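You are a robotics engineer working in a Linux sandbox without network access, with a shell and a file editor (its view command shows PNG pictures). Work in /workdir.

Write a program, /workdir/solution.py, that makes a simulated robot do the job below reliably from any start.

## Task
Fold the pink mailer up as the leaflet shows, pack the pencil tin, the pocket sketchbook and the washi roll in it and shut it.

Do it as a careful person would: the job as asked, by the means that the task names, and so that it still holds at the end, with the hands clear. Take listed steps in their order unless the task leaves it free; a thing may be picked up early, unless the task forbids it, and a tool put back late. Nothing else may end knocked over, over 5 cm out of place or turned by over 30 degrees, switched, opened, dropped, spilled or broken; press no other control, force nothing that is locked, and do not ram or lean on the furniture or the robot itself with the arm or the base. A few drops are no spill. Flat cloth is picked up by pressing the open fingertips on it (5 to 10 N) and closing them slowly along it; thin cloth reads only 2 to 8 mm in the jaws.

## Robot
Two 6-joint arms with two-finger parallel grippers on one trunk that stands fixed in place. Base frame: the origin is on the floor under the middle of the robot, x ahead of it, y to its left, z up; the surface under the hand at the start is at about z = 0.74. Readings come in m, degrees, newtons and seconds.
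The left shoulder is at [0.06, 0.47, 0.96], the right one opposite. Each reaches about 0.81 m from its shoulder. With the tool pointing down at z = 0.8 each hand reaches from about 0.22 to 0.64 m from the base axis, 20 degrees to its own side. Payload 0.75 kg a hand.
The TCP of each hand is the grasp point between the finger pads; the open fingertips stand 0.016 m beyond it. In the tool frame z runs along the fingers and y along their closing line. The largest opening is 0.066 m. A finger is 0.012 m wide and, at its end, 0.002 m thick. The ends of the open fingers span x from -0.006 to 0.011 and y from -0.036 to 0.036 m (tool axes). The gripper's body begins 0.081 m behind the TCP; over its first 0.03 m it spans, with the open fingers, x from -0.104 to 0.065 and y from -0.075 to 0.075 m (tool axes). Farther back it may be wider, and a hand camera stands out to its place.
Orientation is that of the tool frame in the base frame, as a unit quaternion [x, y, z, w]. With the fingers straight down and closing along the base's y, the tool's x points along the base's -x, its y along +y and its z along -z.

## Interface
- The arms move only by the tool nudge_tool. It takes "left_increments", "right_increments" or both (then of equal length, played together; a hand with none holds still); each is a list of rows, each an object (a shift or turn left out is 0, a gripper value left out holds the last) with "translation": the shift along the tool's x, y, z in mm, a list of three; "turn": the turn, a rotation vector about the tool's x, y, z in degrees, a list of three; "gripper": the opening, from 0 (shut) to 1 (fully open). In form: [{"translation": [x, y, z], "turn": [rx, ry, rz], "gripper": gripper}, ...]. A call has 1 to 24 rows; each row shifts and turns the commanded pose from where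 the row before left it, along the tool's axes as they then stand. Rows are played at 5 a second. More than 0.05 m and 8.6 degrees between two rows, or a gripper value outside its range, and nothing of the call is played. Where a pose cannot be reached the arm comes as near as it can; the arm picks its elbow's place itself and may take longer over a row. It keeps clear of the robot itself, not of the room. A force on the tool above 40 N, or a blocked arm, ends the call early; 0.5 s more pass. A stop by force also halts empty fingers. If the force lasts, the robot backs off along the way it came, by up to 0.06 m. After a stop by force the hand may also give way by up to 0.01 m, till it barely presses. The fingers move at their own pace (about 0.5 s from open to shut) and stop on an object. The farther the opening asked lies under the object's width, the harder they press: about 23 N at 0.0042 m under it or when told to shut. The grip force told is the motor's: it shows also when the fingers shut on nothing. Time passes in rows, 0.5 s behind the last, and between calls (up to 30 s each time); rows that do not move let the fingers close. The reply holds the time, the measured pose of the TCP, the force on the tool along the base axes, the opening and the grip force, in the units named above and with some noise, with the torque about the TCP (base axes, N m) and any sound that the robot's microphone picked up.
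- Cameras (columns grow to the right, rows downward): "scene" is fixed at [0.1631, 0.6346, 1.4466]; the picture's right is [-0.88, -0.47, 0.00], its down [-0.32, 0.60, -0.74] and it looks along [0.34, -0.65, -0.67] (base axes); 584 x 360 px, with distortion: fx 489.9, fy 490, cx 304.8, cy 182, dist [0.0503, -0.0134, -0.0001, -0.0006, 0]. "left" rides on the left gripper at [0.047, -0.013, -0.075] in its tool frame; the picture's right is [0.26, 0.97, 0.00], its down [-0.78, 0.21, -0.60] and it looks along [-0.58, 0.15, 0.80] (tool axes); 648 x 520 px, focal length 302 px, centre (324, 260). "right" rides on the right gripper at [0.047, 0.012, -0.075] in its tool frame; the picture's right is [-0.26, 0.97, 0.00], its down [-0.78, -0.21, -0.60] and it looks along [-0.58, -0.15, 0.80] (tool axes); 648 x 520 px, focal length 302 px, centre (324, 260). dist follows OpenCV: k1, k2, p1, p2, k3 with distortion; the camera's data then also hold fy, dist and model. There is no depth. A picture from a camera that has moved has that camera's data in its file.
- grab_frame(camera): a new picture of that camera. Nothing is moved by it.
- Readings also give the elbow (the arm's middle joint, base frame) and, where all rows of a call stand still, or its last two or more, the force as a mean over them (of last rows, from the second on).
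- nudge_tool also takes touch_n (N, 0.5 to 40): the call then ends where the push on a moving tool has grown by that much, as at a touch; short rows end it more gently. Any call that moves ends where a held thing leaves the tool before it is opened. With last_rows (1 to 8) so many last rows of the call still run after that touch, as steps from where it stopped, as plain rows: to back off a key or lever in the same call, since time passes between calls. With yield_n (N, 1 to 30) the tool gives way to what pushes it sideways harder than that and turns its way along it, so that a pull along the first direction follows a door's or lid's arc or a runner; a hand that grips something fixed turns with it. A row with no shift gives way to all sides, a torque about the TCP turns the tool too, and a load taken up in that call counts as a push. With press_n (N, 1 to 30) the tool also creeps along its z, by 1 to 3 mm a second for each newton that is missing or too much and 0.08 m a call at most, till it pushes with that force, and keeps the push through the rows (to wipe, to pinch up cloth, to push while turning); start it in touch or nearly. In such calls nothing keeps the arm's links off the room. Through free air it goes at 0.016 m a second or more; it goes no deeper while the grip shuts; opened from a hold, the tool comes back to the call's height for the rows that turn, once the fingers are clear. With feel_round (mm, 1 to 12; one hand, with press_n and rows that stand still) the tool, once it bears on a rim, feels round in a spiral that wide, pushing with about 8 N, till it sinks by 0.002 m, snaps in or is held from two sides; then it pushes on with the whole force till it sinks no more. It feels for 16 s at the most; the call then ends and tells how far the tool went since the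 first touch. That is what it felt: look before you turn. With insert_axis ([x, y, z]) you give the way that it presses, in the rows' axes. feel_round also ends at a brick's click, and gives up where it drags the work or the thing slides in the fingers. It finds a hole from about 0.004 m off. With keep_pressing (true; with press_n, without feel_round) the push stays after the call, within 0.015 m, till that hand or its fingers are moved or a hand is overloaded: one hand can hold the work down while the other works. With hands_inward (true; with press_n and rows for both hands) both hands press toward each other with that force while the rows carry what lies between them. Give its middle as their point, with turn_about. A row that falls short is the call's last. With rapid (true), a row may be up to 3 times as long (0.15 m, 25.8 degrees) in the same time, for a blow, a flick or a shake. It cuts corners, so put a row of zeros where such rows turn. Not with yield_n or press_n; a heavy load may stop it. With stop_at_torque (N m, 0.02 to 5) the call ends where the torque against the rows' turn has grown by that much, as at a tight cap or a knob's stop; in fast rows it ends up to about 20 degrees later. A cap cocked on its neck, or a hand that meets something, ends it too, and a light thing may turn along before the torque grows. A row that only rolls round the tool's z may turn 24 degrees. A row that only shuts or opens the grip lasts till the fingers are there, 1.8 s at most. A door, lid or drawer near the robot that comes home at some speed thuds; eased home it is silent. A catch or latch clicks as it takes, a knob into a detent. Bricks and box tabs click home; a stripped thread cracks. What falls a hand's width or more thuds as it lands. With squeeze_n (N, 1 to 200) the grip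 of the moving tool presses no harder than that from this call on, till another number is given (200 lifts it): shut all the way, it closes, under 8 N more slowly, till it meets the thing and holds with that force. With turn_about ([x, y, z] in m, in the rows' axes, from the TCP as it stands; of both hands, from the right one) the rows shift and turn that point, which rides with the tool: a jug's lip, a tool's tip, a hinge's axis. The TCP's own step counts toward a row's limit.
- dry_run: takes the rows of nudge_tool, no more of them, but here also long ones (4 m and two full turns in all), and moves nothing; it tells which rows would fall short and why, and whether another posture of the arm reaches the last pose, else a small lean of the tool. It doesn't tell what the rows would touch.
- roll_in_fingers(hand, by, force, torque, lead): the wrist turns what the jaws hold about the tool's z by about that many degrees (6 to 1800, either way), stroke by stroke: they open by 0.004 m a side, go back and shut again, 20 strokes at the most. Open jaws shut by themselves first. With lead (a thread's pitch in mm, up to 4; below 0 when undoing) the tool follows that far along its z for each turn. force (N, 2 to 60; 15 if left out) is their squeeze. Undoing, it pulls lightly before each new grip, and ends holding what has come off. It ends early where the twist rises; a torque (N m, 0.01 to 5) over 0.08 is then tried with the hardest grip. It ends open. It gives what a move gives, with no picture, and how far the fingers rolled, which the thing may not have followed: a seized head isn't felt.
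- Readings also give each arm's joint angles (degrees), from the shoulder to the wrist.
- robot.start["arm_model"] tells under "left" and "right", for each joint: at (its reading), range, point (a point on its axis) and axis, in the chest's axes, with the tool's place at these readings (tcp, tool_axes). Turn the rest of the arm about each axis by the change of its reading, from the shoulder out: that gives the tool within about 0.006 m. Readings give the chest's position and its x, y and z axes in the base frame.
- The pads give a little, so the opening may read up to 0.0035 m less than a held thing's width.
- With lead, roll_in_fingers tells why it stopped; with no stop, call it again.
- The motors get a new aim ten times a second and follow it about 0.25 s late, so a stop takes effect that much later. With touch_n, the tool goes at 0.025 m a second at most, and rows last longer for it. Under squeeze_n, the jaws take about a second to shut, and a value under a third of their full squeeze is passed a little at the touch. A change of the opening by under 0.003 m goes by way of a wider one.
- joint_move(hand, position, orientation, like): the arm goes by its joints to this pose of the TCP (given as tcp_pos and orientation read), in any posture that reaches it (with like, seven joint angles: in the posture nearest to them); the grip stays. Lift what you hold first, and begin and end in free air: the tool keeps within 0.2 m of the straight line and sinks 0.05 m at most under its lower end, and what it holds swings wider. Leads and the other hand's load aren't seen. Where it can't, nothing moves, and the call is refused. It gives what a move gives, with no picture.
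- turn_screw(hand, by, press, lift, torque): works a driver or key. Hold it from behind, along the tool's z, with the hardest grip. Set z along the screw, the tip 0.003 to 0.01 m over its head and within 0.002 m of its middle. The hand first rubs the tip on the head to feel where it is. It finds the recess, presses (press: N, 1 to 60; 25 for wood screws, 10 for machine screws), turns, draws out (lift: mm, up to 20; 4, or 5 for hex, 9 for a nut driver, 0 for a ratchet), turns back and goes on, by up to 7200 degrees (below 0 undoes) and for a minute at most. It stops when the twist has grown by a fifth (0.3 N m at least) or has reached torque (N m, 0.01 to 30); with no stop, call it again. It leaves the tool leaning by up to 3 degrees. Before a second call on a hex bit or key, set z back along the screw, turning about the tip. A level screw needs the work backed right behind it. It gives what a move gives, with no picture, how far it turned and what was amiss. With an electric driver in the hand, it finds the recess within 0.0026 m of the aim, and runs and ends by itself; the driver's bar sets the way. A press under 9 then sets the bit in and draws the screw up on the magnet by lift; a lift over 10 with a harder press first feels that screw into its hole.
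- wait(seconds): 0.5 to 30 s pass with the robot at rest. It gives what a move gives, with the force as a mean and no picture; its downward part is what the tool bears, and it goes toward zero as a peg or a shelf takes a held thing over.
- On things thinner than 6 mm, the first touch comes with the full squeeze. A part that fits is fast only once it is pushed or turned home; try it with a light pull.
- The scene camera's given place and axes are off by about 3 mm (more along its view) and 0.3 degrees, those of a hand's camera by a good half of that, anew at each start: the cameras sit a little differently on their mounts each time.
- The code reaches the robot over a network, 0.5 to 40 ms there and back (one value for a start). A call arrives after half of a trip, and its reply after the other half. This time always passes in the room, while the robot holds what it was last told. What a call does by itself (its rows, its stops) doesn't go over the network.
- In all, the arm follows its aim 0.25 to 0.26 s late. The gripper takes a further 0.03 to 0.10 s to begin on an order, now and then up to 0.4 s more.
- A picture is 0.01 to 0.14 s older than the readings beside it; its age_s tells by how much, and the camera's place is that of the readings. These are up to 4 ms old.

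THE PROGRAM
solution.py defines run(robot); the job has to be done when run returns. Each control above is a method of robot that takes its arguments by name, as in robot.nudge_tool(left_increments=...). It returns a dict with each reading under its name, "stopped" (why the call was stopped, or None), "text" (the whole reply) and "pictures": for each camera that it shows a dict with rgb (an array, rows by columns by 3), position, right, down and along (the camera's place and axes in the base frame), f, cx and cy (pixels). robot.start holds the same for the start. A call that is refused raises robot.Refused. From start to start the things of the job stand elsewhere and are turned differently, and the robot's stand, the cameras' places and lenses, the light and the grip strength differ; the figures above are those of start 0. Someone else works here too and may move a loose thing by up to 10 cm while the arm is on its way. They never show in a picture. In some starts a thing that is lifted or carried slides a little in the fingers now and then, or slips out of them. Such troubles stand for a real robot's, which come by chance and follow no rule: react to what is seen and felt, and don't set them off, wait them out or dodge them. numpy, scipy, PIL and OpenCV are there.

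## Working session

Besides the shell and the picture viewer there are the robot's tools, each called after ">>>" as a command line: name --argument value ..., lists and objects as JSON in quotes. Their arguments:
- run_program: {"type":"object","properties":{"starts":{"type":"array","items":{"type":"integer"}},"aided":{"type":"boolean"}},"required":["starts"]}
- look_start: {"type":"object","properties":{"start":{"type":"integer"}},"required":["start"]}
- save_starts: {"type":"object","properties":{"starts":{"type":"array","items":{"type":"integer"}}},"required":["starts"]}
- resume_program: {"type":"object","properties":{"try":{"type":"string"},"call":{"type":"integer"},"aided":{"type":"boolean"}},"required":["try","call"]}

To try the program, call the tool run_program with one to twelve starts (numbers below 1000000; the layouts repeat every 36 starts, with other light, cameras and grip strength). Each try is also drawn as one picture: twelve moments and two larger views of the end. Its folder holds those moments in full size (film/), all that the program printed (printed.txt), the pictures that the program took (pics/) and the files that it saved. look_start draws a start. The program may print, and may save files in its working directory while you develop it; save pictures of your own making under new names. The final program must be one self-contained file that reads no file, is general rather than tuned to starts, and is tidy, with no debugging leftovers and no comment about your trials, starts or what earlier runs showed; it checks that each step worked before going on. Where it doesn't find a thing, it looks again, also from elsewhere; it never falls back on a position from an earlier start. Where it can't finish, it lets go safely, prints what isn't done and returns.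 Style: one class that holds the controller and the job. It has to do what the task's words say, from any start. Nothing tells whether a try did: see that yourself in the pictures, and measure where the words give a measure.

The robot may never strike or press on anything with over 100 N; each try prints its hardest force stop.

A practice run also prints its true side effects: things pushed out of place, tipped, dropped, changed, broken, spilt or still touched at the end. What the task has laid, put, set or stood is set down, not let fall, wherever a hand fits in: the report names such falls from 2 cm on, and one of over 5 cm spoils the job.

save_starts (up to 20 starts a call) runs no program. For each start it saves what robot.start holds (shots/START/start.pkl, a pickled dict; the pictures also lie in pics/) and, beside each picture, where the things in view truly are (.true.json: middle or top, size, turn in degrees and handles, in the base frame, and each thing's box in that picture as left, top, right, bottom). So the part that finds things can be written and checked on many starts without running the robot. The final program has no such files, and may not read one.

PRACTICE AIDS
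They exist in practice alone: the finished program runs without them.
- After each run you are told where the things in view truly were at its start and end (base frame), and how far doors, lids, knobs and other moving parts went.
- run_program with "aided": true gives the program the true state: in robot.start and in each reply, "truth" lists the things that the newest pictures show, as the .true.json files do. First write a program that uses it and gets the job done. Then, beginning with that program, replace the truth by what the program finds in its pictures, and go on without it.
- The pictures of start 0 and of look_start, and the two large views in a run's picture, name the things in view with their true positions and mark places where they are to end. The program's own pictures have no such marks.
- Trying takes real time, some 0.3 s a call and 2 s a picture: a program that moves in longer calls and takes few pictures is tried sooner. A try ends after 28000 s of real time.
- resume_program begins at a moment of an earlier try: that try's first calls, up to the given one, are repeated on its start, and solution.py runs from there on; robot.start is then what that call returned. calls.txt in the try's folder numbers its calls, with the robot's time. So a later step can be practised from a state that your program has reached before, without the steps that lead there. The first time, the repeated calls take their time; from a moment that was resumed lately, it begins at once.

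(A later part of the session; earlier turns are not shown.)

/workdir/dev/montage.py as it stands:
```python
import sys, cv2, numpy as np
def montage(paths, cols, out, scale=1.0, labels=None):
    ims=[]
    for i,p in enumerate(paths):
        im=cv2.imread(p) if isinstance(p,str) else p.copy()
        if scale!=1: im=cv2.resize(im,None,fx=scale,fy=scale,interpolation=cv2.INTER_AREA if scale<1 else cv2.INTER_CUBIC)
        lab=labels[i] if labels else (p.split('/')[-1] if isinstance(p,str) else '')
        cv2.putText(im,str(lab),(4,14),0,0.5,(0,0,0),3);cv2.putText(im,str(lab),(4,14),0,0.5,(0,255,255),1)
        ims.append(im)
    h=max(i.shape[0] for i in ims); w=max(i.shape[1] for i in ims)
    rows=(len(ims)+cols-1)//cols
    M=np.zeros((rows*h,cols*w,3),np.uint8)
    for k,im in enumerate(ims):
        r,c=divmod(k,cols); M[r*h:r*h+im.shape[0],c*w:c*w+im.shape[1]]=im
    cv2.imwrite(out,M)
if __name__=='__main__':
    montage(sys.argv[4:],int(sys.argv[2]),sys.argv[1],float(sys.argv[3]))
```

```bash
cd /workdir; ls; ls src dev runs | head -120; cat src/a_geom.py
```

```text
dev
o
pics
runs
shots
solution.py
src
start0
view
dev:
__pycache__
box.py
coll.py
harness.py
kin.py
lib.py
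model.py
montage.py
runs
sheet.py
show.py
t1.py
t10.py
t11.py
t12.py
t2.py
t2b.py
t3.py
t4.py
t5.py
t6.py
t7.py
t8.py
t9.py
tr.py
util.py

runs:
003_start2
004_start20
004_start25
004_start7
005_start25
006_start25
007_start25
008_start25
009_start25
010_start25
011_start29
012_start29
013_start29
014_start29
015_start29
016_start29
017_start29
018_start29
019_start29
020_start29
021_start29
022_start29
023_start29
024_start29
025_start29
026_start29
027_start29
028_start29
029_start29
030_start29
031_start29
032_start29
033_start29
034_start29

src:
a_geom.py
b_motion.py
c_job.py
"""Folds the roll-end mailer, packs it and shuts it. Lengths are in mm, angles in degrees, forces in N.

Box frame: origin under the middle of the base, x to the right side wall, y to the lid, z up.
"""
import functools
import itertools
from collections import namedtuple

import cv2
import numpy as np
from scipy.spatial import ConvexHull
from scipy.spatial.transform import Rotation

inv, norm = np.linalg.inv, np.linalg.norm
X, Y, Z = np.eye(3)
Halt = RuntimeError

# ---------------------------------------------------------------- the robot

HANDS = ('left', 'right')
OTHER = {'left': 'right', 'right': 'left'}
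SIDE = {'left': -1, 'right': 1}
SHOULDER = {'left': np.array([60., 470, 960]), 'right': np.array([60., -470, 960])}
SENSE = {'left': np.array([-1., 1, 1, -1, 1, -1]), 'right': np.ones(6)}
UPPER_ARM, BEND, FOREARM, HAND = np.hypot(300, 60), np.arctan2(60, 300), 300., 199.7
LIMITS = np.array([[-170, -100, 36, -168, 14, -170], [170, 68, 172, 168, 102, 170]], float)
DEAD_BAND = np.array([.2, .82, .42, .2, .28, .25])
STIFFNESS = np.array([1150, 4600, 4000, 900, 1100, 200.])  # N mm a degree
TIP, OPEN = np.array([4., 0, 16]), 66.
TABLE, PLATFORM = 740., (170., 833.)


def unit(v):
    return np.asarray(v, float) / norm(v)


def spin(axis, angle):
    return Rotation.from_rotvec(np.asarray(axis, float) * angle, degrees=True).as_matrix()


def rotvec(R):
    return Rotation.from_matrix(R).as_rotvec(degrees=True)


def frame(R=np.eye(3), p=0):
    T = np.eye(4)
    T[:3, :3], T[:3, 3] = R, p
    return T


def planar(x, y, yaw, z=TABLE):
    return frame(spin(Z, yaw), [x, y, z])


def heading(v):
    return np.degrees(np.arctan2(v[1], v[0]))


def wrap(angle, period=360):
    return (angle + period / 2) % period - period / 2


def apply(T, points):
    return np.asarray(points, float) @ T[:3, :3].T + T[:3, 3]


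def between(A, B, t):
    return frame(A[:3, :3] @ spin(rotvec(A[:3, :3].T @ B[:3, :3]), t), A[:3, 3] + (B[:3, 3] - A[:3, 3]) * t)


def apart(A, B):
    """Distance and angle between two poses."""
    return norm(A[:3, 3] - B[:3, 3]), np.degrees(np.arccos(np.clip((np.sum(A[:3, :3] * B[:3, :3]) - 1) / 2, -1, 1)))


def pointing(azimuth, tilt):
    """The direction that is tilt off straight down, toward azimuth."""
    a, t = np.radians([azimuth, tilt])
    return np.array([np.sin(t) * np.cos(a), np.sin(t) * np.sin(a), -np.cos(t)])


def aim(along, closing):
    z = unit(along)
    y = unit(closing - z * np.dot(closing, z))
    return np.stack([np.cross(y, z), y, z], 1)


def basic(k, angle):
    R = np.eye(3)
    i, j = (k + 1) % 3, (k + 2) % 3
    R[i, i] = R[j, j] = np.cos(angle)
    R[j, i] = np.sin(angle)
    R[i, j] = -R[j, i]
    return R


def chain(hand, q):
    """Joint axes, a point on each, and the tool's pose."""
    a = np.radians(q) * SENSE[hand]
    turret = basic(2, a[0])
    elbow = SHOULDER[hand] + turret @ basic(1, a[1]) @ [60, 0, 300]
    fore = turret @ basic(1, a[1] + a[2] - np.pi / 2)
    wrist = elbow + fore[:, 0] * FOREARM
    rolled = fore @ basic(0, a[3])
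    last = rolled @ basic(1, a[4]) @ basic(0, a[5])
    axes = np.array([Z, turret[:, 1], turret[:, 1], fore[:, 0], rolled[:, 1], last[:, 0]]) * SENSE[hand][:, None]
    points = np.array([SHOULDER[hand], SHOULDER[hand], elbow, wrist, wrist, wrist])
    return axes, points, frame(last @ basic(1, np.pi / 2), wrist + last[:, 0] * HAND)


def forward(hand, q):
    return chain(hand, q)[2]


def inverse(hand, T):
    """Joint angles for a tool pose; out of reach the elbow comes out straight, which lies beyond LIMITS."""
    last = T[:3, :3] @ basic(1, -np.pi / 2)
    w = T[:3, 3] - last[:, 0] * HAND - SHOULDER[hand]
    bend = np.arccos(np.clip((w @ w - UPPER_ARM ** 2 - FOREARM ** 2) / (2 * UPPER_ARM * FOREARM), -1, 1))
    a0, a2 = np.arctan2(w[1], w[0]), bend + BEND
    a1 = (np.arctan2(np.hypot(w[0], w[1]), w[2]) - BEND
          - np.arctan2(FOREARM * np.sin(bend), UPPER_ARM + FOREARM * np.cos(bend)))
    W = (basic(2, a0) @ basic(1, a1 + a2 - np.pi / 2)).T @ last
    wrist = np.arctan2(W[1, 0], -W[2, 0]), np.arccos(np.clip(W[0, 0], -1, 1)), np.arctan2(W[0, 1], W[0, 2])
    return np.degrees([a0, a1, a2, *wrist]) * SENSE[hand]


def tip_jacobian(hand, q):
    axes, points, T = chain(hand, q)
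    return np.cross(axes, apply(T, TIP) - points).T


def corners(xs, ys, zs):
    return np.array(list(itertools.product(xs, ys, zs)), float)


@functools.lru_cache(None)
def gripper(gap):
    """The hand as convex parts, the two fingers first: for each its planes and points along its edges."""
    g = gap / 2
    shapes = [np.r_[corners((-1.5, 9.5), (s * g, s * (g + 2.5)), (16,)),
                    corners((-27, 29), (s * (g + 4), s * (g + 25)), (-45, -72))] for s in (1, -1)]
    shapes += [corners((-26, 28), (-75, 75), (-99, -73)), corners((-34, 34), (-32, 32), (-230, -80)),
               corners((-110, -35), (-24, 24), (-137, -95)), corners((30, 63), (-26, 26), (-97, -68))]
    parts = []
    for shape in shapes:
        planes = np.unique(ConvexHull(shape).equations.round(5), axis=0)
        lies = np.abs(shape @ planes[:, :3].T + planes[:, 3]) < .01
        edges = [np.linspace(shape[i], shape[j], int(norm(shape[i] - shape[j]) / 16) + 2)
                 for i, j in itertools.combinations(range(len(shape)), 2) if (lies[i] & lies[j]).sum() >= 2]
        parts.append((planes, np.unique(np.concatenate(edges).round(2), axis=0)))
    return parts


def hand_points(T, gap, parts=slice(None)):
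    return apply(T, np.concatenate([points for _, points in gripper(round(gap))[parts]]))


def hand_distance(T, gap, cloud, parts=slice(None)):
    """How far the points of a cloud stay from the hand; below 0 inside it."""
    local = (cloud - T[:3, 3]) @ T[:3, :3]
    local = local[(np.abs(local - [-20, 0, -105]) < [135, 120, 165]).all(1)].T
    return min((planes[:, :3] @ local + planes[:, 3:]).max(0).min(initial=40) for planes, _ in gripper(round(gap))[parts])


# ---------------------------------------------------------------- the mailer

Panel = namedtuple('Panel', 'parent hinge out outline')
CARD = 3.
SCOOP = 5.  # the push on an edge that a finger is to get under
KEEPS = .6  # the share of a fold that the card keeps once it has been held for a while


def blank():
    """The panels of the flat blank: parent, a point of the crease, the way out from it, and the outline."""
    def both(half):
        return half + [(-x, y) for x, y in half[::-1]]

    def placed(outline, sx, sy=1):
        return [(x * sx, y * sy) for x, y in outline]

    ear = [(80, 54.5), (123, 54.5), (127.1, 58), (127.1, 96.3), (102.7, 110.7), (80, 112.4)]
    wing = [(72, 116), (84, 119.3), (97.3, 126.6), (112.4, 140.7), (125.8, 159), (125.8, 188.3), (72, 207.7)]
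    panels = {'base': (None, (0, 0), Y, both([(83.2, -51.5), (83.2, 51.5)])),
              'front wall': ('base', (0, -51.5), -Y, both([(80, -51.5), (80, -114.3)])),
              'back wall': ('base', (0, 51.5), Y, both([(80, 51.5), (80, 114.6)])),
              'lid': ('back wall', (0, 114.6), Y, both([(72, 114.6), (72, 214.4)])),
              'tuck flap': ('lid', (0, 214.4), Y, both([(67.3, 214.4), (67.3, 252), (64.4, 261), (57.7, 267.3), (49, 270.5)]))}
    for side, s in SIDE.items():
        for name, parent, x, outline in (
                ('front ear', 'front wall', 80, placed(ear, s, -1)),
                ('back ear', 'back wall', 80, placed(ear, s)),
                ('lid wing', 'lid', 72, placed(wing, s)),
                ('outer wall', 'base', 83.2, placed([(83.2, -53), (146.4, -53), (146.4, 53), (83.2, 53)], s)),
                ('wall top', f'{side} outer wall', 146.4, placed([(146.4, -48.5), (153.1, -48.7), (153.1, 48.7), (146.4, 48.5)], s)),
                ('inner wall', f'{side} wall top', 153.1, placed([(153.1, -48.7), (214, -45.9), (214, 45.9), (153.1, 48.7)], s))):
            panels[f'{side} {name}'] = (parent, (x * s, 0), X * s, outline)
    return {name: Panel(parent, np.array([*hinge, CARD / 2]), out, np.array(outline, float))
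            for name, (parent, hinge, out, outline) in panels.items()}


PANELS = blank()
CREASES = list(PANELS)[1:]


def panel_poses(fold):
    """For each panel the map from the flat blank into the box frame."""
    poses = {'base': np.eye(4)}
    for name in CREASES:
        panel = PANELS[name]
        R = spin(np.cross(panel.out, Z), fold[name])
        poses[name] = poses[panel.parent] @ frame(R, panel.hinge - R @ panel.hinge)
    return poses


@functools.lru_cache(None)
def panel_points(name):
    outline = PANELS[name].outline
    rim = [np.linspace(a, b, int(norm(a - b) / 5) + 2)[:-1] for a, b in zip(outline, np.roll(outline, -1, 0))]
    grid = corners(*[np.arange(lo, hi, 11) for lo, hi in zip(outline.min(0), outline.max(0))], [1])
    points = np.concatenate(rim + [grid[(grid @ ConvexHull(outline).equations.T).max(1) < -3, :2]])
    return np.c_[points, np.full(len(points), CARD / 2)]


def card_points(fold, without=()):
    """Points of the panels that stand clear of the table."""
    poses = panel_poses(fold)
    points = np.concatenate([apply(poses[name], panel_points(name)) for name in CREASES if name not in without])
    return points[points[:, 2] > 5]


Way = namedtuple('Way', 'pose gap force fold')


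def way(tip, R, gap=0., finger=0, force=(0, 0, 0), fold=None):
    """A waypoint in the box frame, by the tip of one finger (1, -1) or the point between the tips (0)."""
    return Way(frame(R, tip - R @ (TIP + Y * finger * gap / 2)), gap, np.array(force, float), fold or {})


def shifted(w, by):
    return w._replace(pose=frame(p=by) @ w.pose, force=np.zeros(3))


def sole(R, gap=0.):
    """How far the lowest corner of a fingertip (of both, if shut) lies under the tip's middle."""
    return 5 * abs(R[2, 0]) + (0 if gap else 2.5 * abs(R[2, 1]))




@functools.lru_cache(None)
def patch(name, x, y):
    """Dense points of a panel's outer face round one of its points."""
    outline = PANELS[name].outline
    rim = [np.linspace(a, b, int(norm(a - b) / 1.5) + 2) for a, b in zip(outline, np.roll(outline, -1, 0))]
    grid = corners(*[np.arange(-21, 22, 1.5) + c for c in (x, y)], [1])
    points = np.concatenate(rim + [grid[(grid @ ConvexHull(outline).equations.T).max(1) < 0, :2]])
    return np.c_[points, np.zeros(len(points))]


def touching(w, cloud, away, finger=0):
    """The waypoint moved along away till its finger (0: both) just touches the cloud."""
    local, along = (cloud - w.pose[:3, 3]) @ w.pose[:3, :3], away @ w.pose[:3, :3]
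    shifts = []
    for planes, _ in gripper(round(w.gap))[{1: slice(1), -1: slice(1, 2), 0: slice(2)}[finger]]:
        rate = planes[:, :3] @ along + 1e-9
        t = (local @ planes[:, :3].T + planes[:, 3]) / rate
        enter, leave = t[:, rate > 0].max(1), t[:, rate < 0].min(1)
        shifts += list(leave[enter <= leave])
    return w._replace(pose=frame(p=away * max(shifts, default=0)) @ w.pose)
```

```bash
cd /workdir; cat src/b_motion.py; cat src/c_job.py
```

```text
class Packer:
    """Controller and job."""

    def __init__(self, robot):
        self.robot, self.now = robot, robot.start
        self.offsets = {h: np.zeros(6) for h in HANDS}
        self.mount = {h: np.eye(4) for h in HANDS}
        self.bias = {h: np.array([0, .17, -.07, 0, 0, 0]) for h in HANDS}
        self.box = np.eye(4)
        self.fold = dict.fromkeys(CREASES, 0.)
        self.rear = np.inf
        self.holding = None
        self.commanded, self.goal, self.force, self.going, self.gap = {}, {}, {}, {}, {}
        self.take_readings()

    # ------------------------------------------------------------ moving

    def joints(self, hand):
        return np.delete(np.array(self.now[f'{hand}_joint angles'], float), 2)

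    def reading(self, hand):
        return frame(Rotation.from_quat(self.now[f'{hand}_orientation']).as_matrix(), np.array(self.now[f'{hand}_tcp_pos']) * 1000)

    def correction(self, hand, q, offsets):
        return forward(hand, q + offsets) @ inv(forward(hand, q))

    def pose(self, hand):
        """Where the tool truly is."""
        return self.correction(hand, self.joints(hand), self.offsets[hand]) @ self.reading(hand)

    def opening(self, hand):
        return max(0., self.now[f'{hand}_finger_gap'] * 1000)

    def here(self, hand):
        return Way(inv(self.box) @ self.goal[hand], self.gap[hand], self.box[:3, :3].T @ self.force[hand], {})

    def miss(self, hand):
        """From the fingertips' goal to where they are, in the box frame."""
        return self.box[:3, :3].T @ (apply(self.pose(hand), TIP) - apply(self.goal[hand], TIP))

    def take_readings(self):
        for hand in HANDS:
            self.commanded[hand], self.goal[hand] = self.reading(hand), self.pose(hand)
            self.force[hand], self.going[hand] = np.zeros(3), np.zeros(6)
            self.gap.setdefault(hand, OPEN)

    def command(self, hand, T, force):
        """The pose to ask for so that the soft joints bring the tool to T, pushing with that force."""
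        q = inverse(hand, T)
        self.going[hand] = np.clip(self.going[hand] + (q - inverse(hand, self.goal[hand])) / .12, -1, 1)
        self.goal[hand], self.force[hand] = T, force
        return forward(hand, q - self.offsets[hand] - self.bias[hand] + DEAD_BAND * self.going[hand]
                       + tip_jacobian(hand, q).T @ force / STIFFNESS)

    def rows(self, hand, ways, speed):
        rows = []
        for w in ways:
            A, B, gap = self.goal[hand], self.box @ w.pose, self.gap[hand]
            start, end = self.force[hand], self.box[:3, :3] @ w.force
            far, turn = apart(A, B)
            swing = np.abs(inverse(hand, B) - inverse(hand, A)).max()
            n = int(np.ceil(max(far / speed * 5, turn / 7, swing / 10, .01)))
            for t in np.arange(1, n + 1) / n:
                last, asked = self.commanded[hand], self.command(hand, between(A, B, t), start + (end - start) * t)
                cuts = int(max(np.array(apart(last, asked)) / [49, 8.5])) + 1
                step = inv(last) @ between(last, asked, 1 / cuts)
                for _ in range(cuts):
                    shift = self.commanded[hand][:3, :3].T @ (asked[:3, 3] - last[:3, 3]) / cuts
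                    self.commanded[hand] = self.commanded[hand] @ frame(step[:3, :3], shift)
                    rows.append({'translation': shift.tolist(), 'turn': rotvec(step[:3, :3]).tolist(),
                                 'gripper': float(np.clip((gap + (w.gap - gap) * t) / OPEN, 0, 1))})
            self.gap[hand] = w.gap
        return rows

    def move(self, paths, speed=120., rest=0, **options):
        """Plays waypoints, for one hand or both."""
        rows = {hand: self.rows(hand, ways, speed) for hand, ways in paths.items()}
        count = max(map(len, rows.values())) + rest
        for first in range(0, count, 24):
            part = {f'{hand}_increments': [own[i] if i < len(own) else {} for i in range(first, min(count, first + 24))]
                    for hand, own in rows.items()}
            self.now = self.robot.nudge_tool(**part, **options)
            if self.now['stopped']:
                self.take_readings()
                raise Halt(self.now['stopped'])

    def wait(self, seconds):
        self.now = self.robot.wait(seconds=seconds)

    def settle(self, hand, within=1.2, tries=3, weights=(1, 1, 1)):
        """Takes out the error that the friction of the first three joints leaves."""
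        for _ in range(tries):
            miss = self.miss(hand) * weights
            if norm(miss) < within:
                return
            J = tip_jacobian(hand, inverse(hand, self.goal[hand]))[:, :3]
            errors = np.linalg.solve(J, self.box[:3, :3] @ -miss)
            for j in np.flatnonzero(norm(J, axis=0) * np.abs(errors) > .5):
                slack = 1 - self.going[hand][j] * np.sign(errors[j])
                self.going[hand][j] += np.sign(errors[j]) * min(slack, 1.5)
                if slack < .6:
                    self.bias[hand][j] = np.clip(self.bias[hand][j] - .9 * np.degrees(errors[j]), -1.5, 1.5)
            self.move({hand: [self.here(hand)]})

    # ------------------------------------------------------------ planning

    def reach(self, hand, w):
        """How far a waypoint keeps from the joints' limits, the robot's platform, the leaflet and the table."""
        T = self.box @ w.pose
        q = inverse(hand, T)
        room = min((q - LIMITS[0]).min(), (LIMITS[1] - q).min())
        if room < -10:
            return room
        points = hand_points(T, w.gap)
        return min(room, np.maximum(points[:, 0] - PLATFORM[0], points[:, 2] - PLATFORM[1]).min() - 14,
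                   np.maximum(self.rear + .3 * (points[:, 2] - TABLE) - points[:, 0], points[:, 2] - TABLE - 275).min(),
                   hand_points(w.pose, w.gap, slice(2, None))[:, 2].min() - 8)

    def arm_points(self, hand, w):
        """Points of the hand and of its forearm, with a margin."""
        elbow, wrist = apply(inv(self.box), chain(hand, inverse(hand, self.box @ w.pose))[1][2:4])
        forearm = np.linspace(wrist, elbow, 12)[:, None] + np.r_[np.eye(3), -np.eye(3)] * 38
        return np.r_[hand_points(w.pose, w.gap), forearm.reshape(-1, 3)]

    def clearance(self, hand, ways, touching=(), floor=-np.inf):
        """The least room along a stroke; the fingers may meet the panels that they work on."""
        room, ways = np.inf, [w for w, last in zip(ways, [None] + ways) if not last or apart(w.pose, last.pose)[0] > 2]
        for w in ways:
            room = min(room, self.reach(hand, w))
            if room <= floor:
                return room
        for w in ways:
            fold = {**self.fold, **w.fold}
            room = min(room, hand_distance(w.pose, w.gap, card_points(fold), slice(2, None)) - 5,
                       hand_distance(w.pose, w.gap, card_points(fold, touching), slice(2)) + 2)
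            if room <= floor:
                break
        return room

    def ranked(self, hand, strokes, touching=(), enough=10.):
        """Strokes with their room, the roomiest first; among those with enough, the earlier one."""
        rated, floor = [], -8.
        for stroke in strokes:
            room = min(enough, self.clearance(hand, stroke, touching, floor))
            if room > floor:
                rated.append((room, stroke))
                floor = max(floor, room - 6)
        return sorted(rated, key=lambda pair: -pair[0])

    def plan_hold(self, hand, spots, cloud, enough=10.):
        """A pose for pressing on the card with shut fingers, clear of the cloud."""
        best, floor = None, -8.
        cloud = cloud[np.unique((cloud / 5).round() @ [1e6, 1e3, 1], return_index=True)[1]]
        inward = 90 + 90 * SIDE[hand]
        for spot, tilt, turn, roll in itertools.product(spots, (24, 32, 16, 40, 8, 48), (0, 15, -15, 30, -30, 50, -50, 75, -75), range(0, 360, 30)):
            R = aim(pointing(inward + turn, tilt), spin(Z, roll) @ X)
            w = way(np.array([*spot[:2], CARD + sole(R)]), R)
            room = min(enough, self.reach(hand, w))
            if room > floor:
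                room = min(room, hand_distance(w.pose, 0, cloud), self.reach(hand, shifted(w, -R[:, 2] * 70)))
            if room > floor:
                best, floor = w, room
                if room >= enough:
                    break
        return floor, best

    def plan(self, hand, strokes, spots, touching=()):
        """The best pair of a stroke for one hand and a hold for the other."""
        best = -8., None, None
        for room, stroke in self.ranked(hand, strokes, touching)[:8]:
            if room <= best[0] + 1:
                break
            swept = np.concatenate([self.arm_points(hand, w) for w in stroke])
            margin = swept[::3, None] + np.r_[np.eye(3), -np.eye(3)] * 8
            cloud = np.concatenate([margin.reshape(-1, 3)] + [card_points({**self.fold, **w.fold}) for w in stroke])
            free, hold = self.plan_hold(OTHER[hand], spots, cloud, room)
            if free > best[0]:
                best = free, stroke, hold
        if best[1] is None:
            raise Halt('no room for the hands')
        self.say('plan', hand, round(best[0], 1))
        return best[1:]

    def parked(self, hand):
        return Way(inv(self.box) @ frame(aim(-Z, Y), [330, -330 * SIDE[hand], 1020]), self.gap[hand], np.zeros(3), {})

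    def travel(self, hand, to):
        """Goes by the joints to a waypoint in free air, round the card and the other hand."""
        def leg(a, b):
            qa, qb = inverse(hand, self.box @ a.pose), inverse(hand, self.box @ b.pose)
            n = int(max(np.abs(qb - qa).max() / 9.5, *(np.array(apart(a.pose, b.pose)) / [32, 6.6]))) + 1
            return [Way(inv(self.box) @ forward(hand, qa + (qb - qa) * t), a.gap + (b.gap - a.gap) * t, np.zeros(3), {})
                    for t in np.arange(1, n + 1) / n]

        def room(w):
            return min(self.reach(hand, w) + 12, hand_distance(w.pose, w.gap, cloud), hand_points(w.pose, w.gap)[:, 2].min() - 10)

        start = self.here(hand)
        cloud = np.r_[card_points(self.fold), self.arm_points(OTHER[hand], self.here(OTHER[hand]))]
        outward = unit(self.box[:3, :3].T @ (SHOULDER[hand] - self.box[:3, 3]) * [1, 1, 0])
        lifts = [[]] + [[Z * up + outward * out] for up, out in ((60, 10), (120, 40), (60, 90), (170, 90))]
        needed = min(14, room(start) - 1, room(to) - 1)
        best = -np.inf, None
        for via, a, b in sorted(itertools.product(([], [self.parked(hand)]), lifts, lifts),
                                key=lambda r: 250 * len(r[0]) + sum(map(norm, r[1] + r[2]))):
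            stops = [start] + [shifted(start, s) for s in a] + via + [shifted(to, s) for s in b] + [to]
            path, least = sum(map(leg, stops[:-1], stops[1:]), []), np.inf
            for w in path:
                least = min(least, room(w))
                if least <= best[0]:
                    break
            best = max(best, (least, path), key=lambda pair: pair[0])
            if least >= needed:
                break
        self.say('travel', hand, round(best[0]), round(needed), len(best[1]))
        self.move({hand: best[1]}, 200, rest=1)

    # ------------------------------------------------------------ holding the card down

    def hold(self, hand, w, force=14.):
        back = -w.pose[:3, 2] + Z
        self.travel(hand, shifted(w, back * 40))
        self.move({hand: [shifted(w, back * 5)]})
        self.settle(hand, 2.5, 2, (1, 1, 0))
        self.move({hand: [w, w._replace(force=-Z * force)]}, 30)
        self.holding = hand

    def let_go(self):
        if self.holding:
            hand, self.holding = self.holding, None
            self.goal[hand] = self.pose(hand)
            w = self.here(hand)
            self.move({hand: [shifted(w, Z * 2), shifted(w, Z * 10)]}, 30)
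            self.move({hand: [shifted(w, (Z - w.pose[:3, 2]) * 40)]})

    # ------------------------------------------------------------ folding

    def placed(self, name, point, fold):
        """A point of a panel's outer face, and the pose of that panel."""
        T = panel_poses({**self.fold, **fold})[name]
        return apply(T, [*point, 0]), T

    def work(self, hand, strokes, spots, panels, force=14.):
        """Plans a stroke, holds the card down with the other hand and goes to the stroke's start."""
        self.let_go()
        stroke, hold = self.plan(hand, strokes, spots, panels)
        if hand_distance(self.here(hand).pose, self.gap[hand], self.arm_points(OTHER[hand], hold)) < 39:
            self.travel(hand, self.parked(hand))
        self.hold(OTHER[hand], hold, force)
        self.travel(hand, stroke[0])
        return stroke

    def lift(self, hand, crease, name, edges, top, spots, push, tilts=(40, 32, 24, 16, 8), force=14.):
        """Gets a finger under the edge of a panel, folds it to the angle top and lets the crease set."""
        hinge, out = PANELS[crease].hinge, PANELS[crease].out
        axis, start = np.cross(out, Z), self.fold[crease]
        flat = self.placed(name, edges[0], {})[0][2] < 7

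        def stroke(tilt, edge, lean, finger):
            def attitude(a):
                return spin(out, lean) @ aim(pointing(heading(-out), np.interp(a, (25, 80), (tilt, 8))), out * finger)

            def under(a, load=1):
                point, T = self.placed(name, edge, {crease: a})
                R = attitude(a)
                steep = spin(axis, max(a, 85 - np.interp(a, (25, 80), (tilt, 8))))
                depth = min(11 + sole(R, OPEN), point[2] - 2.5 - sole(R, OPEN)) if a < 77 else 11 + sole(R, OPEN)
                inward = -out * np.interp(a, (20, 60), (SCOOP if flat else push, 0))
                w = way(point - steep @ out * depth, R, OPEN, finger, (T[:3, 2] * push + inward) * load, {crease: a})
                return touching(w, apply(T, patch(name, *edge)), -steep[:, 2], finger)

            R = attitude(0)
            foot = np.array([*edge, sole(R, OPEN)])
            if flat:
                ways = [way(foot + out * away + Z * up, R, OPEN, finger, -out * inward - Z * down) for away, up, inward, down in (
                    (8, 45, 0, 0), (8, 6, 0, 0), (8, 0, 0, 0), (8, 0, 0, 7), (8, 1.5, 0, 8), (4, 1.5, SCOOP / 2, 8),
                    *((0, 1.5, SCOOP, down) for down in range(8, 1, -1)))]
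                ways += [way(hinge + spin(axis, a) @ (foot - hinge), R, OPEN, finger, -SCOOP * spin(axis, a) @ out, {crease: a})
                         for a in (8, 16, 24)]
            else:
                ways = [shifted(under(start), out * 8 + Z * 45), shifted(under(start), out * 8)]
            first = 36 if flat else start
            ways += [under(a) for a in np.linspace(first, top, int((top - first) / 12) + 2)]
            ways += [under(a, 0) for a in np.linspace(top, max(start, top * KEEPS - 10), 5)[1:]]
            return ways + [shifted(ways[-1], out * 8 + Z * 45)]

        strokes = itertools.starmap(stroke, itertools.product(tilts, edges, (0, 12, -12, 24, -24), (1, -1)))
        ways = self.work(hand, strokes, spots, [name], force)
        self.say('tool', ways[0].pose[:3, 2] * 100)
        self.move({hand: ways[1:2]})
        if flat:
            self.move({hand: ways[2:4]}, 30)
            table = Z * np.clip(self.miss(hand)[2], -4, 2.5)
            self.say('landed', self.miss(hand))
            held = self.here(self.holding)
            self.move({hand: [w._replace(pose=frame(p=table) @ w.pose) for w in ways[4:16]],
                       self.holding: [held] * 3 + [held._replace(force=held.force + .6 * SCOOP * out)]}, 20)
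            self.say('scooped', self.miss(hand), self.peek(hand))
            self.move({hand: ways[16:17], self.holding: [held]}, 40)
        else:
            self.settle(hand, 2, 2)
        self.press_through(hand, ways[17 if flat else 2:], 5)

    def press_through(self, hand, ways, back):
        self.move({hand: ways[:-back]}, 70)
        self.wait(10)
        self.say('pressed', self.miss(hand), self.miss(self.holding), self.peek(hand))
        self.move({hand: ways[-back:]}, 80)

    def swing(self, hand, name, points, top, spots, push):
        """Pushes an ear or a wing round its upright crease with shut fingers."""
        inward = 90 + 90 * SIDE[hand]
        sense = np.sign(self.placed(name, (0, 0), {name: 0})[1][1, 2]) * SIDE[hand]

        def stroke(point, tilt, first, last, roll):
            def at(a, load=1):
                spot, T = self.placed(name, point, {name: a})
                azimuth = inward + sense * np.interp(a, (0, 140), (first, last))
                R = aim(pointing(azimuth, tilt), spin(Z, azimuth + roll) @ X)
                w = way(spot, R, 0, 0, T[:3, 2] * push * load, {name: a})
                return touching(w, apply(T, patch(name, *point)), -T[:3, 2])

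            start = self.fold[name]
            ways = [at(a) for a in np.linspace(start, top, int((top - start) / 20) + 2)]
            back = [at(a, 0) for a in np.linspace(top, max(start, top * KEEPS - 8), 4)[1:]]
            near = shifted(ways[0], -unit(ways[0].force) * 8)
            return [shifted(near, -near.pose[:3, 2] * 45), near] + ways + back + [shifted(back[-1], -back[-1].pose[:3, 2] * 45)]

        strokes = itertools.starmap(stroke, itertools.product(points, (45, 55, 35), (-20, 0), (15, 30, 0), (90, 270, 0, 180)))
        ways = self.work(hand, strokes, spots, [name])
        self.say('tool', ways[0].pose[:3, 2] * 100)
        self.move({hand: ways[1:2]})
        self.settle(hand, 2, 2)
        self.press_through(hand, ways[2:], 4)

    def drag(self, hand, to):
        """Slides the mailer toward a pose with both open fingertips on its base."""
        self.let_go()

        def stroke(tilt, roll):
            closing = spin(Z, roll) @ X
            R = aim(pointing(roll + 90, tilt), closing)
            w = way(Z * (CARD + sole(R, OPEN)), R, OPEN)
            return [shifted(w, Z * 90), shifted(w, Z * 5), w]

        def room(ways):
            moved = inv(self.box) @ to
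            return min(self.clearance(hand, ways), *(self.reach(hand, w._replace(pose=moved @ w.pose)) for w in ways), 10)

        ways = max(itertools.starmap(stroke, itertools.product((0, 15, -15, 28, -28), (0, 180, 90, 270, 45, 135, 225, 315))), key=room)
        self.say('drag', room(ways))
        if hand_distance(self.here(OTHER[hand]).pose, self.gap[OTHER[hand]], self.arm_points(hand, ways[0])) < 39:
            self.travel(OTHER[hand], self.parked(OTHER[hand]))
        self.travel(hand, ways[0])
        self.move({hand: ways[1:2]})
        pressed = ways[2]._replace(force=-12 * Z)
        self.move({hand: [ways[2], pressed]}, 30)
        moved = inv(self.box) @ to
        path = [between(np.eye(4), moved, t) @ pressed.pose for t in np.linspace(0, 1, 9)[1:]]
        pull = unit(moved[:3, 3] + 1e-6) * 4
        self.move({hand: [pressed._replace(pose=T, force=pressed.force + pull) for T in path] + [pressed._replace(pose=path[-1])]}, 60)
        self.box, self.holding = to, hand
        self.let_go()
```

```bash
cd /workdir; cat dev/harness.py; cat solution.py; cat o; cat dev/show.py
```

```text
import sys, pickle, traceback, time, os
sys.path.insert(0, '/workdir/dev')
PARTS = sorted(f for f in os.listdir('/workdir/src') if f.endswith('.py'))
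SOURCE = '\n'.join(open('/workdir/src/' + f).read() for f in PARTS)
open('/tmp/joined.py', 'w').write(SOURCE)
exec(compile(SOURCE, '/tmp/joined.py', 'exec'))
np.set_printoptions(precision=1, suppress=True, linewidth=200)
def ab(k): return ''.join(w[0] for w in k.split()).upper()
def mm(T): T = T.copy(); T[:3, 3] *= 1000; return T

class Counting:
    def __init__(s, robot, dev): s.r, s.dev, s.start, s.Refused = robot, dev, robot.start, getattr(robot, 'Refused', Exception)
    def __getattr__(s, k):
        def call(**a):
            o = getattr(s.r, k)(**a); d = s.dev; d.n += 1
            for l in o.get('text', '').split('\n'):
                if k != 'grab_frame' and (':' not in l[:22] and 'joints allow' not in l or 'sound' in l or 'heard' in l): d.say('NOTE', l[:160])
            if o.get('stopped'): d.say('STOP', o['stopped'])
            if k != 'grab_frame':
                for h in HANDS:
                    if norm(o[h + '_force']) > 28: d.say('force', h, np.array(o[h + '_force']))
            if k == 'grab_frame':
                d.truth = {t['name'].replace('pink mailer ', ''): t for t in o.get('truth', [])}
                d.log.append(dict(n=d.n, cam=a['camera'], pic=o['pictures'][a['camera']], truth=d.truth,
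                                  now={k: v for k, v in d.now.items() if k not in ('pictures', 'truth', 'text')},
                                  state=pickle.loads(pickle.dumps(d.state()))))
            return o
        return call

class Dev(Packer):
    def __init__(s, robot, resume=None):
        s.n, s.log, s.f, s.t0 = 0, [], open('out.txt', 'w', buffering=1), time.time()
        super().__init__(Counting(robot, s))
        if resume:
            st = pickle.load(open(f'/workdir/runs/{resume[0]}/state{resume[1]}.pkl', 'rb'))
            if 'dq' in st:
                s.offsets, s.box, s.n, s.bias, s.going = st['dq'], mm(st['M']), st['n'], st['bias'], st['dirn']
                s.mount = {h: mm(T) for h, T in st['mount'].items()}
                s.commanded = {h: mm(T) for h, T in st['cmd'].items()}; s.goal = {h: mm(T) for h, T in st['goal'].items()}
                s.gap = {h: g * OPEN for h, g in st['grip'].items()}
                s.truebox = planar(366, -65, -102); s.O = s.box @ inv(s.truebox)
            else: s.__dict__.update(st)
    def state(s): return {k: v for k, v in s.__dict__.items() if k not in ('robot', 'now', 'log', 'f', 't0', 'truth')}
    def say(s, *a): print(s.n, *[round(float(x), 1) if isinstance(x, float) else x for x in a], file=s.f)
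    def mark(s, name=''):
        pickle.dump(s.state(), open(f'state{s.n}.pkl', 'wb')); s.say('MARK', name, f'{time.time() - s.t0:.0f}s')
    def true_state(s, cams, fold, box):
        truth = {}
        for c in cams:
            s.robot.grab_frame(camera=c); truth.update(s.truth)
        fold = {**fold, **{k: t['now'] for k, t in truth.items() if k in CREASES}}
        A, B = [], []
        for k, t in truth.items():
            if k in CREASES and PANELS[k].parent == 'base':
                A.append(PANELS[k].hinge[:2]); B.append(np.array(t['pivot'][:2]) * 1000)
        m = truth.get('pink mailer')
        if m:
            yaw = m['yaw']
            A.append([0, 0]); B.append(np.array(m['centre'][:2]) * 1000)
            A, B = np.array(A), np.array(B); a, b = A - A.mean(0), B - B.mean(0)
            if len(A) > 3: yaw += np.clip(wrap(np.degrees(np.arctan2((a[:, 0] * b[:, 1] - a[:, 1] * b[:, 0]).sum(), (a * b).sum())) - yaw), -.5, .5)
            box = planar(*(B.mean(0) - spin(Z, yaw)[:2, :2] @ A.mean(0)), yaw)
        return fold, box, m
    def peek(s, *cams):
        fold, box, m = s.true_state(cams or ['scene'], s.fold, s.truebox)
        D = inv(s.truebox) @ box
        return ' '.join(f'{ab(k)}={v:.0f}' for k, v in fold.items() if abs(v - s.fold[k]) > 1.4) + f' | {D[0, 3]:.0f} {D[1, 3]:.0f} {heading(D[:, 0]):.1f} t{m and m["tilt"]}'
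    def look(s):
        s.fold, s.truebox, m = s.true_state(['scene', 'left', 'right'], s.fold, s.truebox)
        s.box = s.O @ s.truebox
        s.say('LOOK', ' '.join(f'{ab(k)}={v:.0f}' for k, v in s.fold.items() if abs(v) > 1.4), s.box[:2, 3], heading(s.box[:, 0]), m and m['tilt'])

def dev(resume=None, cls=None):
    def deco(f):
        def run(robot):
            d = (cls or Dev)(robot, resume)
            try: f(d)
            except Exception: d.say('\n'.join(l[:150] for l in traceback.format_exc().split('\n') if '^^' not in l)[-700:])
            d.mark('end'); pickle.dump(d.log, open('log.pkl', 'wb'))
        return run
    return deco
import sys; sys.path.insert(0,'/workdir/dev')
from harness import *
@dev(('023_start29',43))
def run(s):
    spots=[(-20,0),(-40,0),(-20,20),(-40,-15)]
    s.lift('right','right lid wing','right lid wing',[(125.8,174)],55,spots,1.3)
    s.look();s.mark()
    assert s.placed('right lid wing',(103,196.5),{})[0][2]>7
    s.lift('right','back wall','right lid wing',[(103,196.5)],112,spots,1.,(8,))
    s.look();s.mark()
    assert s.fold['back wall']>40
    s.lift('right','back wall','right lid wing',[(103,196.5)],150,[(-138,30),(-140,15)],1.,(8,),20)
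    s.look();s.mark()
    s.drag('right',planar(415,-55,-90))
    s.look();s.mark()
#!/bin/bash
grep -v -e '^[0-9]* view' $(ls -d /workdir/runs/* | tail -1)/out.txt | sed 's/array//g; s/np.float64//g; s/  */ /g'
import sys,glob,pickle,cv2,numpy as np
sys.path.insert(0,'/workdir/dev')
from montage import montage
# show.py RUN cols scale n,n,n [x0,y0,x1,y1]
run=sorted(glob.glob(f'/workdir/runs/{sys.argv[1]}*'))[-1]
log=pickle.load(open(run+'/log.pkl','rb'))
ns=[int(x) for x in sys.argv[4].split(',')] if len(sys.argv)>4 and sys.argv[4]!='all' else [r['n'] for r in log]
c=[int(x) for x in sys.argv[5].split(',')] if len(sys.argv)>5 else None
rs=[r for r in log if r['n'] in ns]
ims=[np.ascontiguousarray((r['pic']['rgb'][c[1]:c[3],c[0]:c[2]] if c else r['pic']['rgb'])[:,:,::-1]) for r in rs]
montage(ims,int(sys.argv[2]),'/workdir/view/a.png',float(sys.argv[3]),[f"{r['n']} {r['cam']}" for r in rs])
print([(r['n'],r['cam'][0]) for r in log])
```

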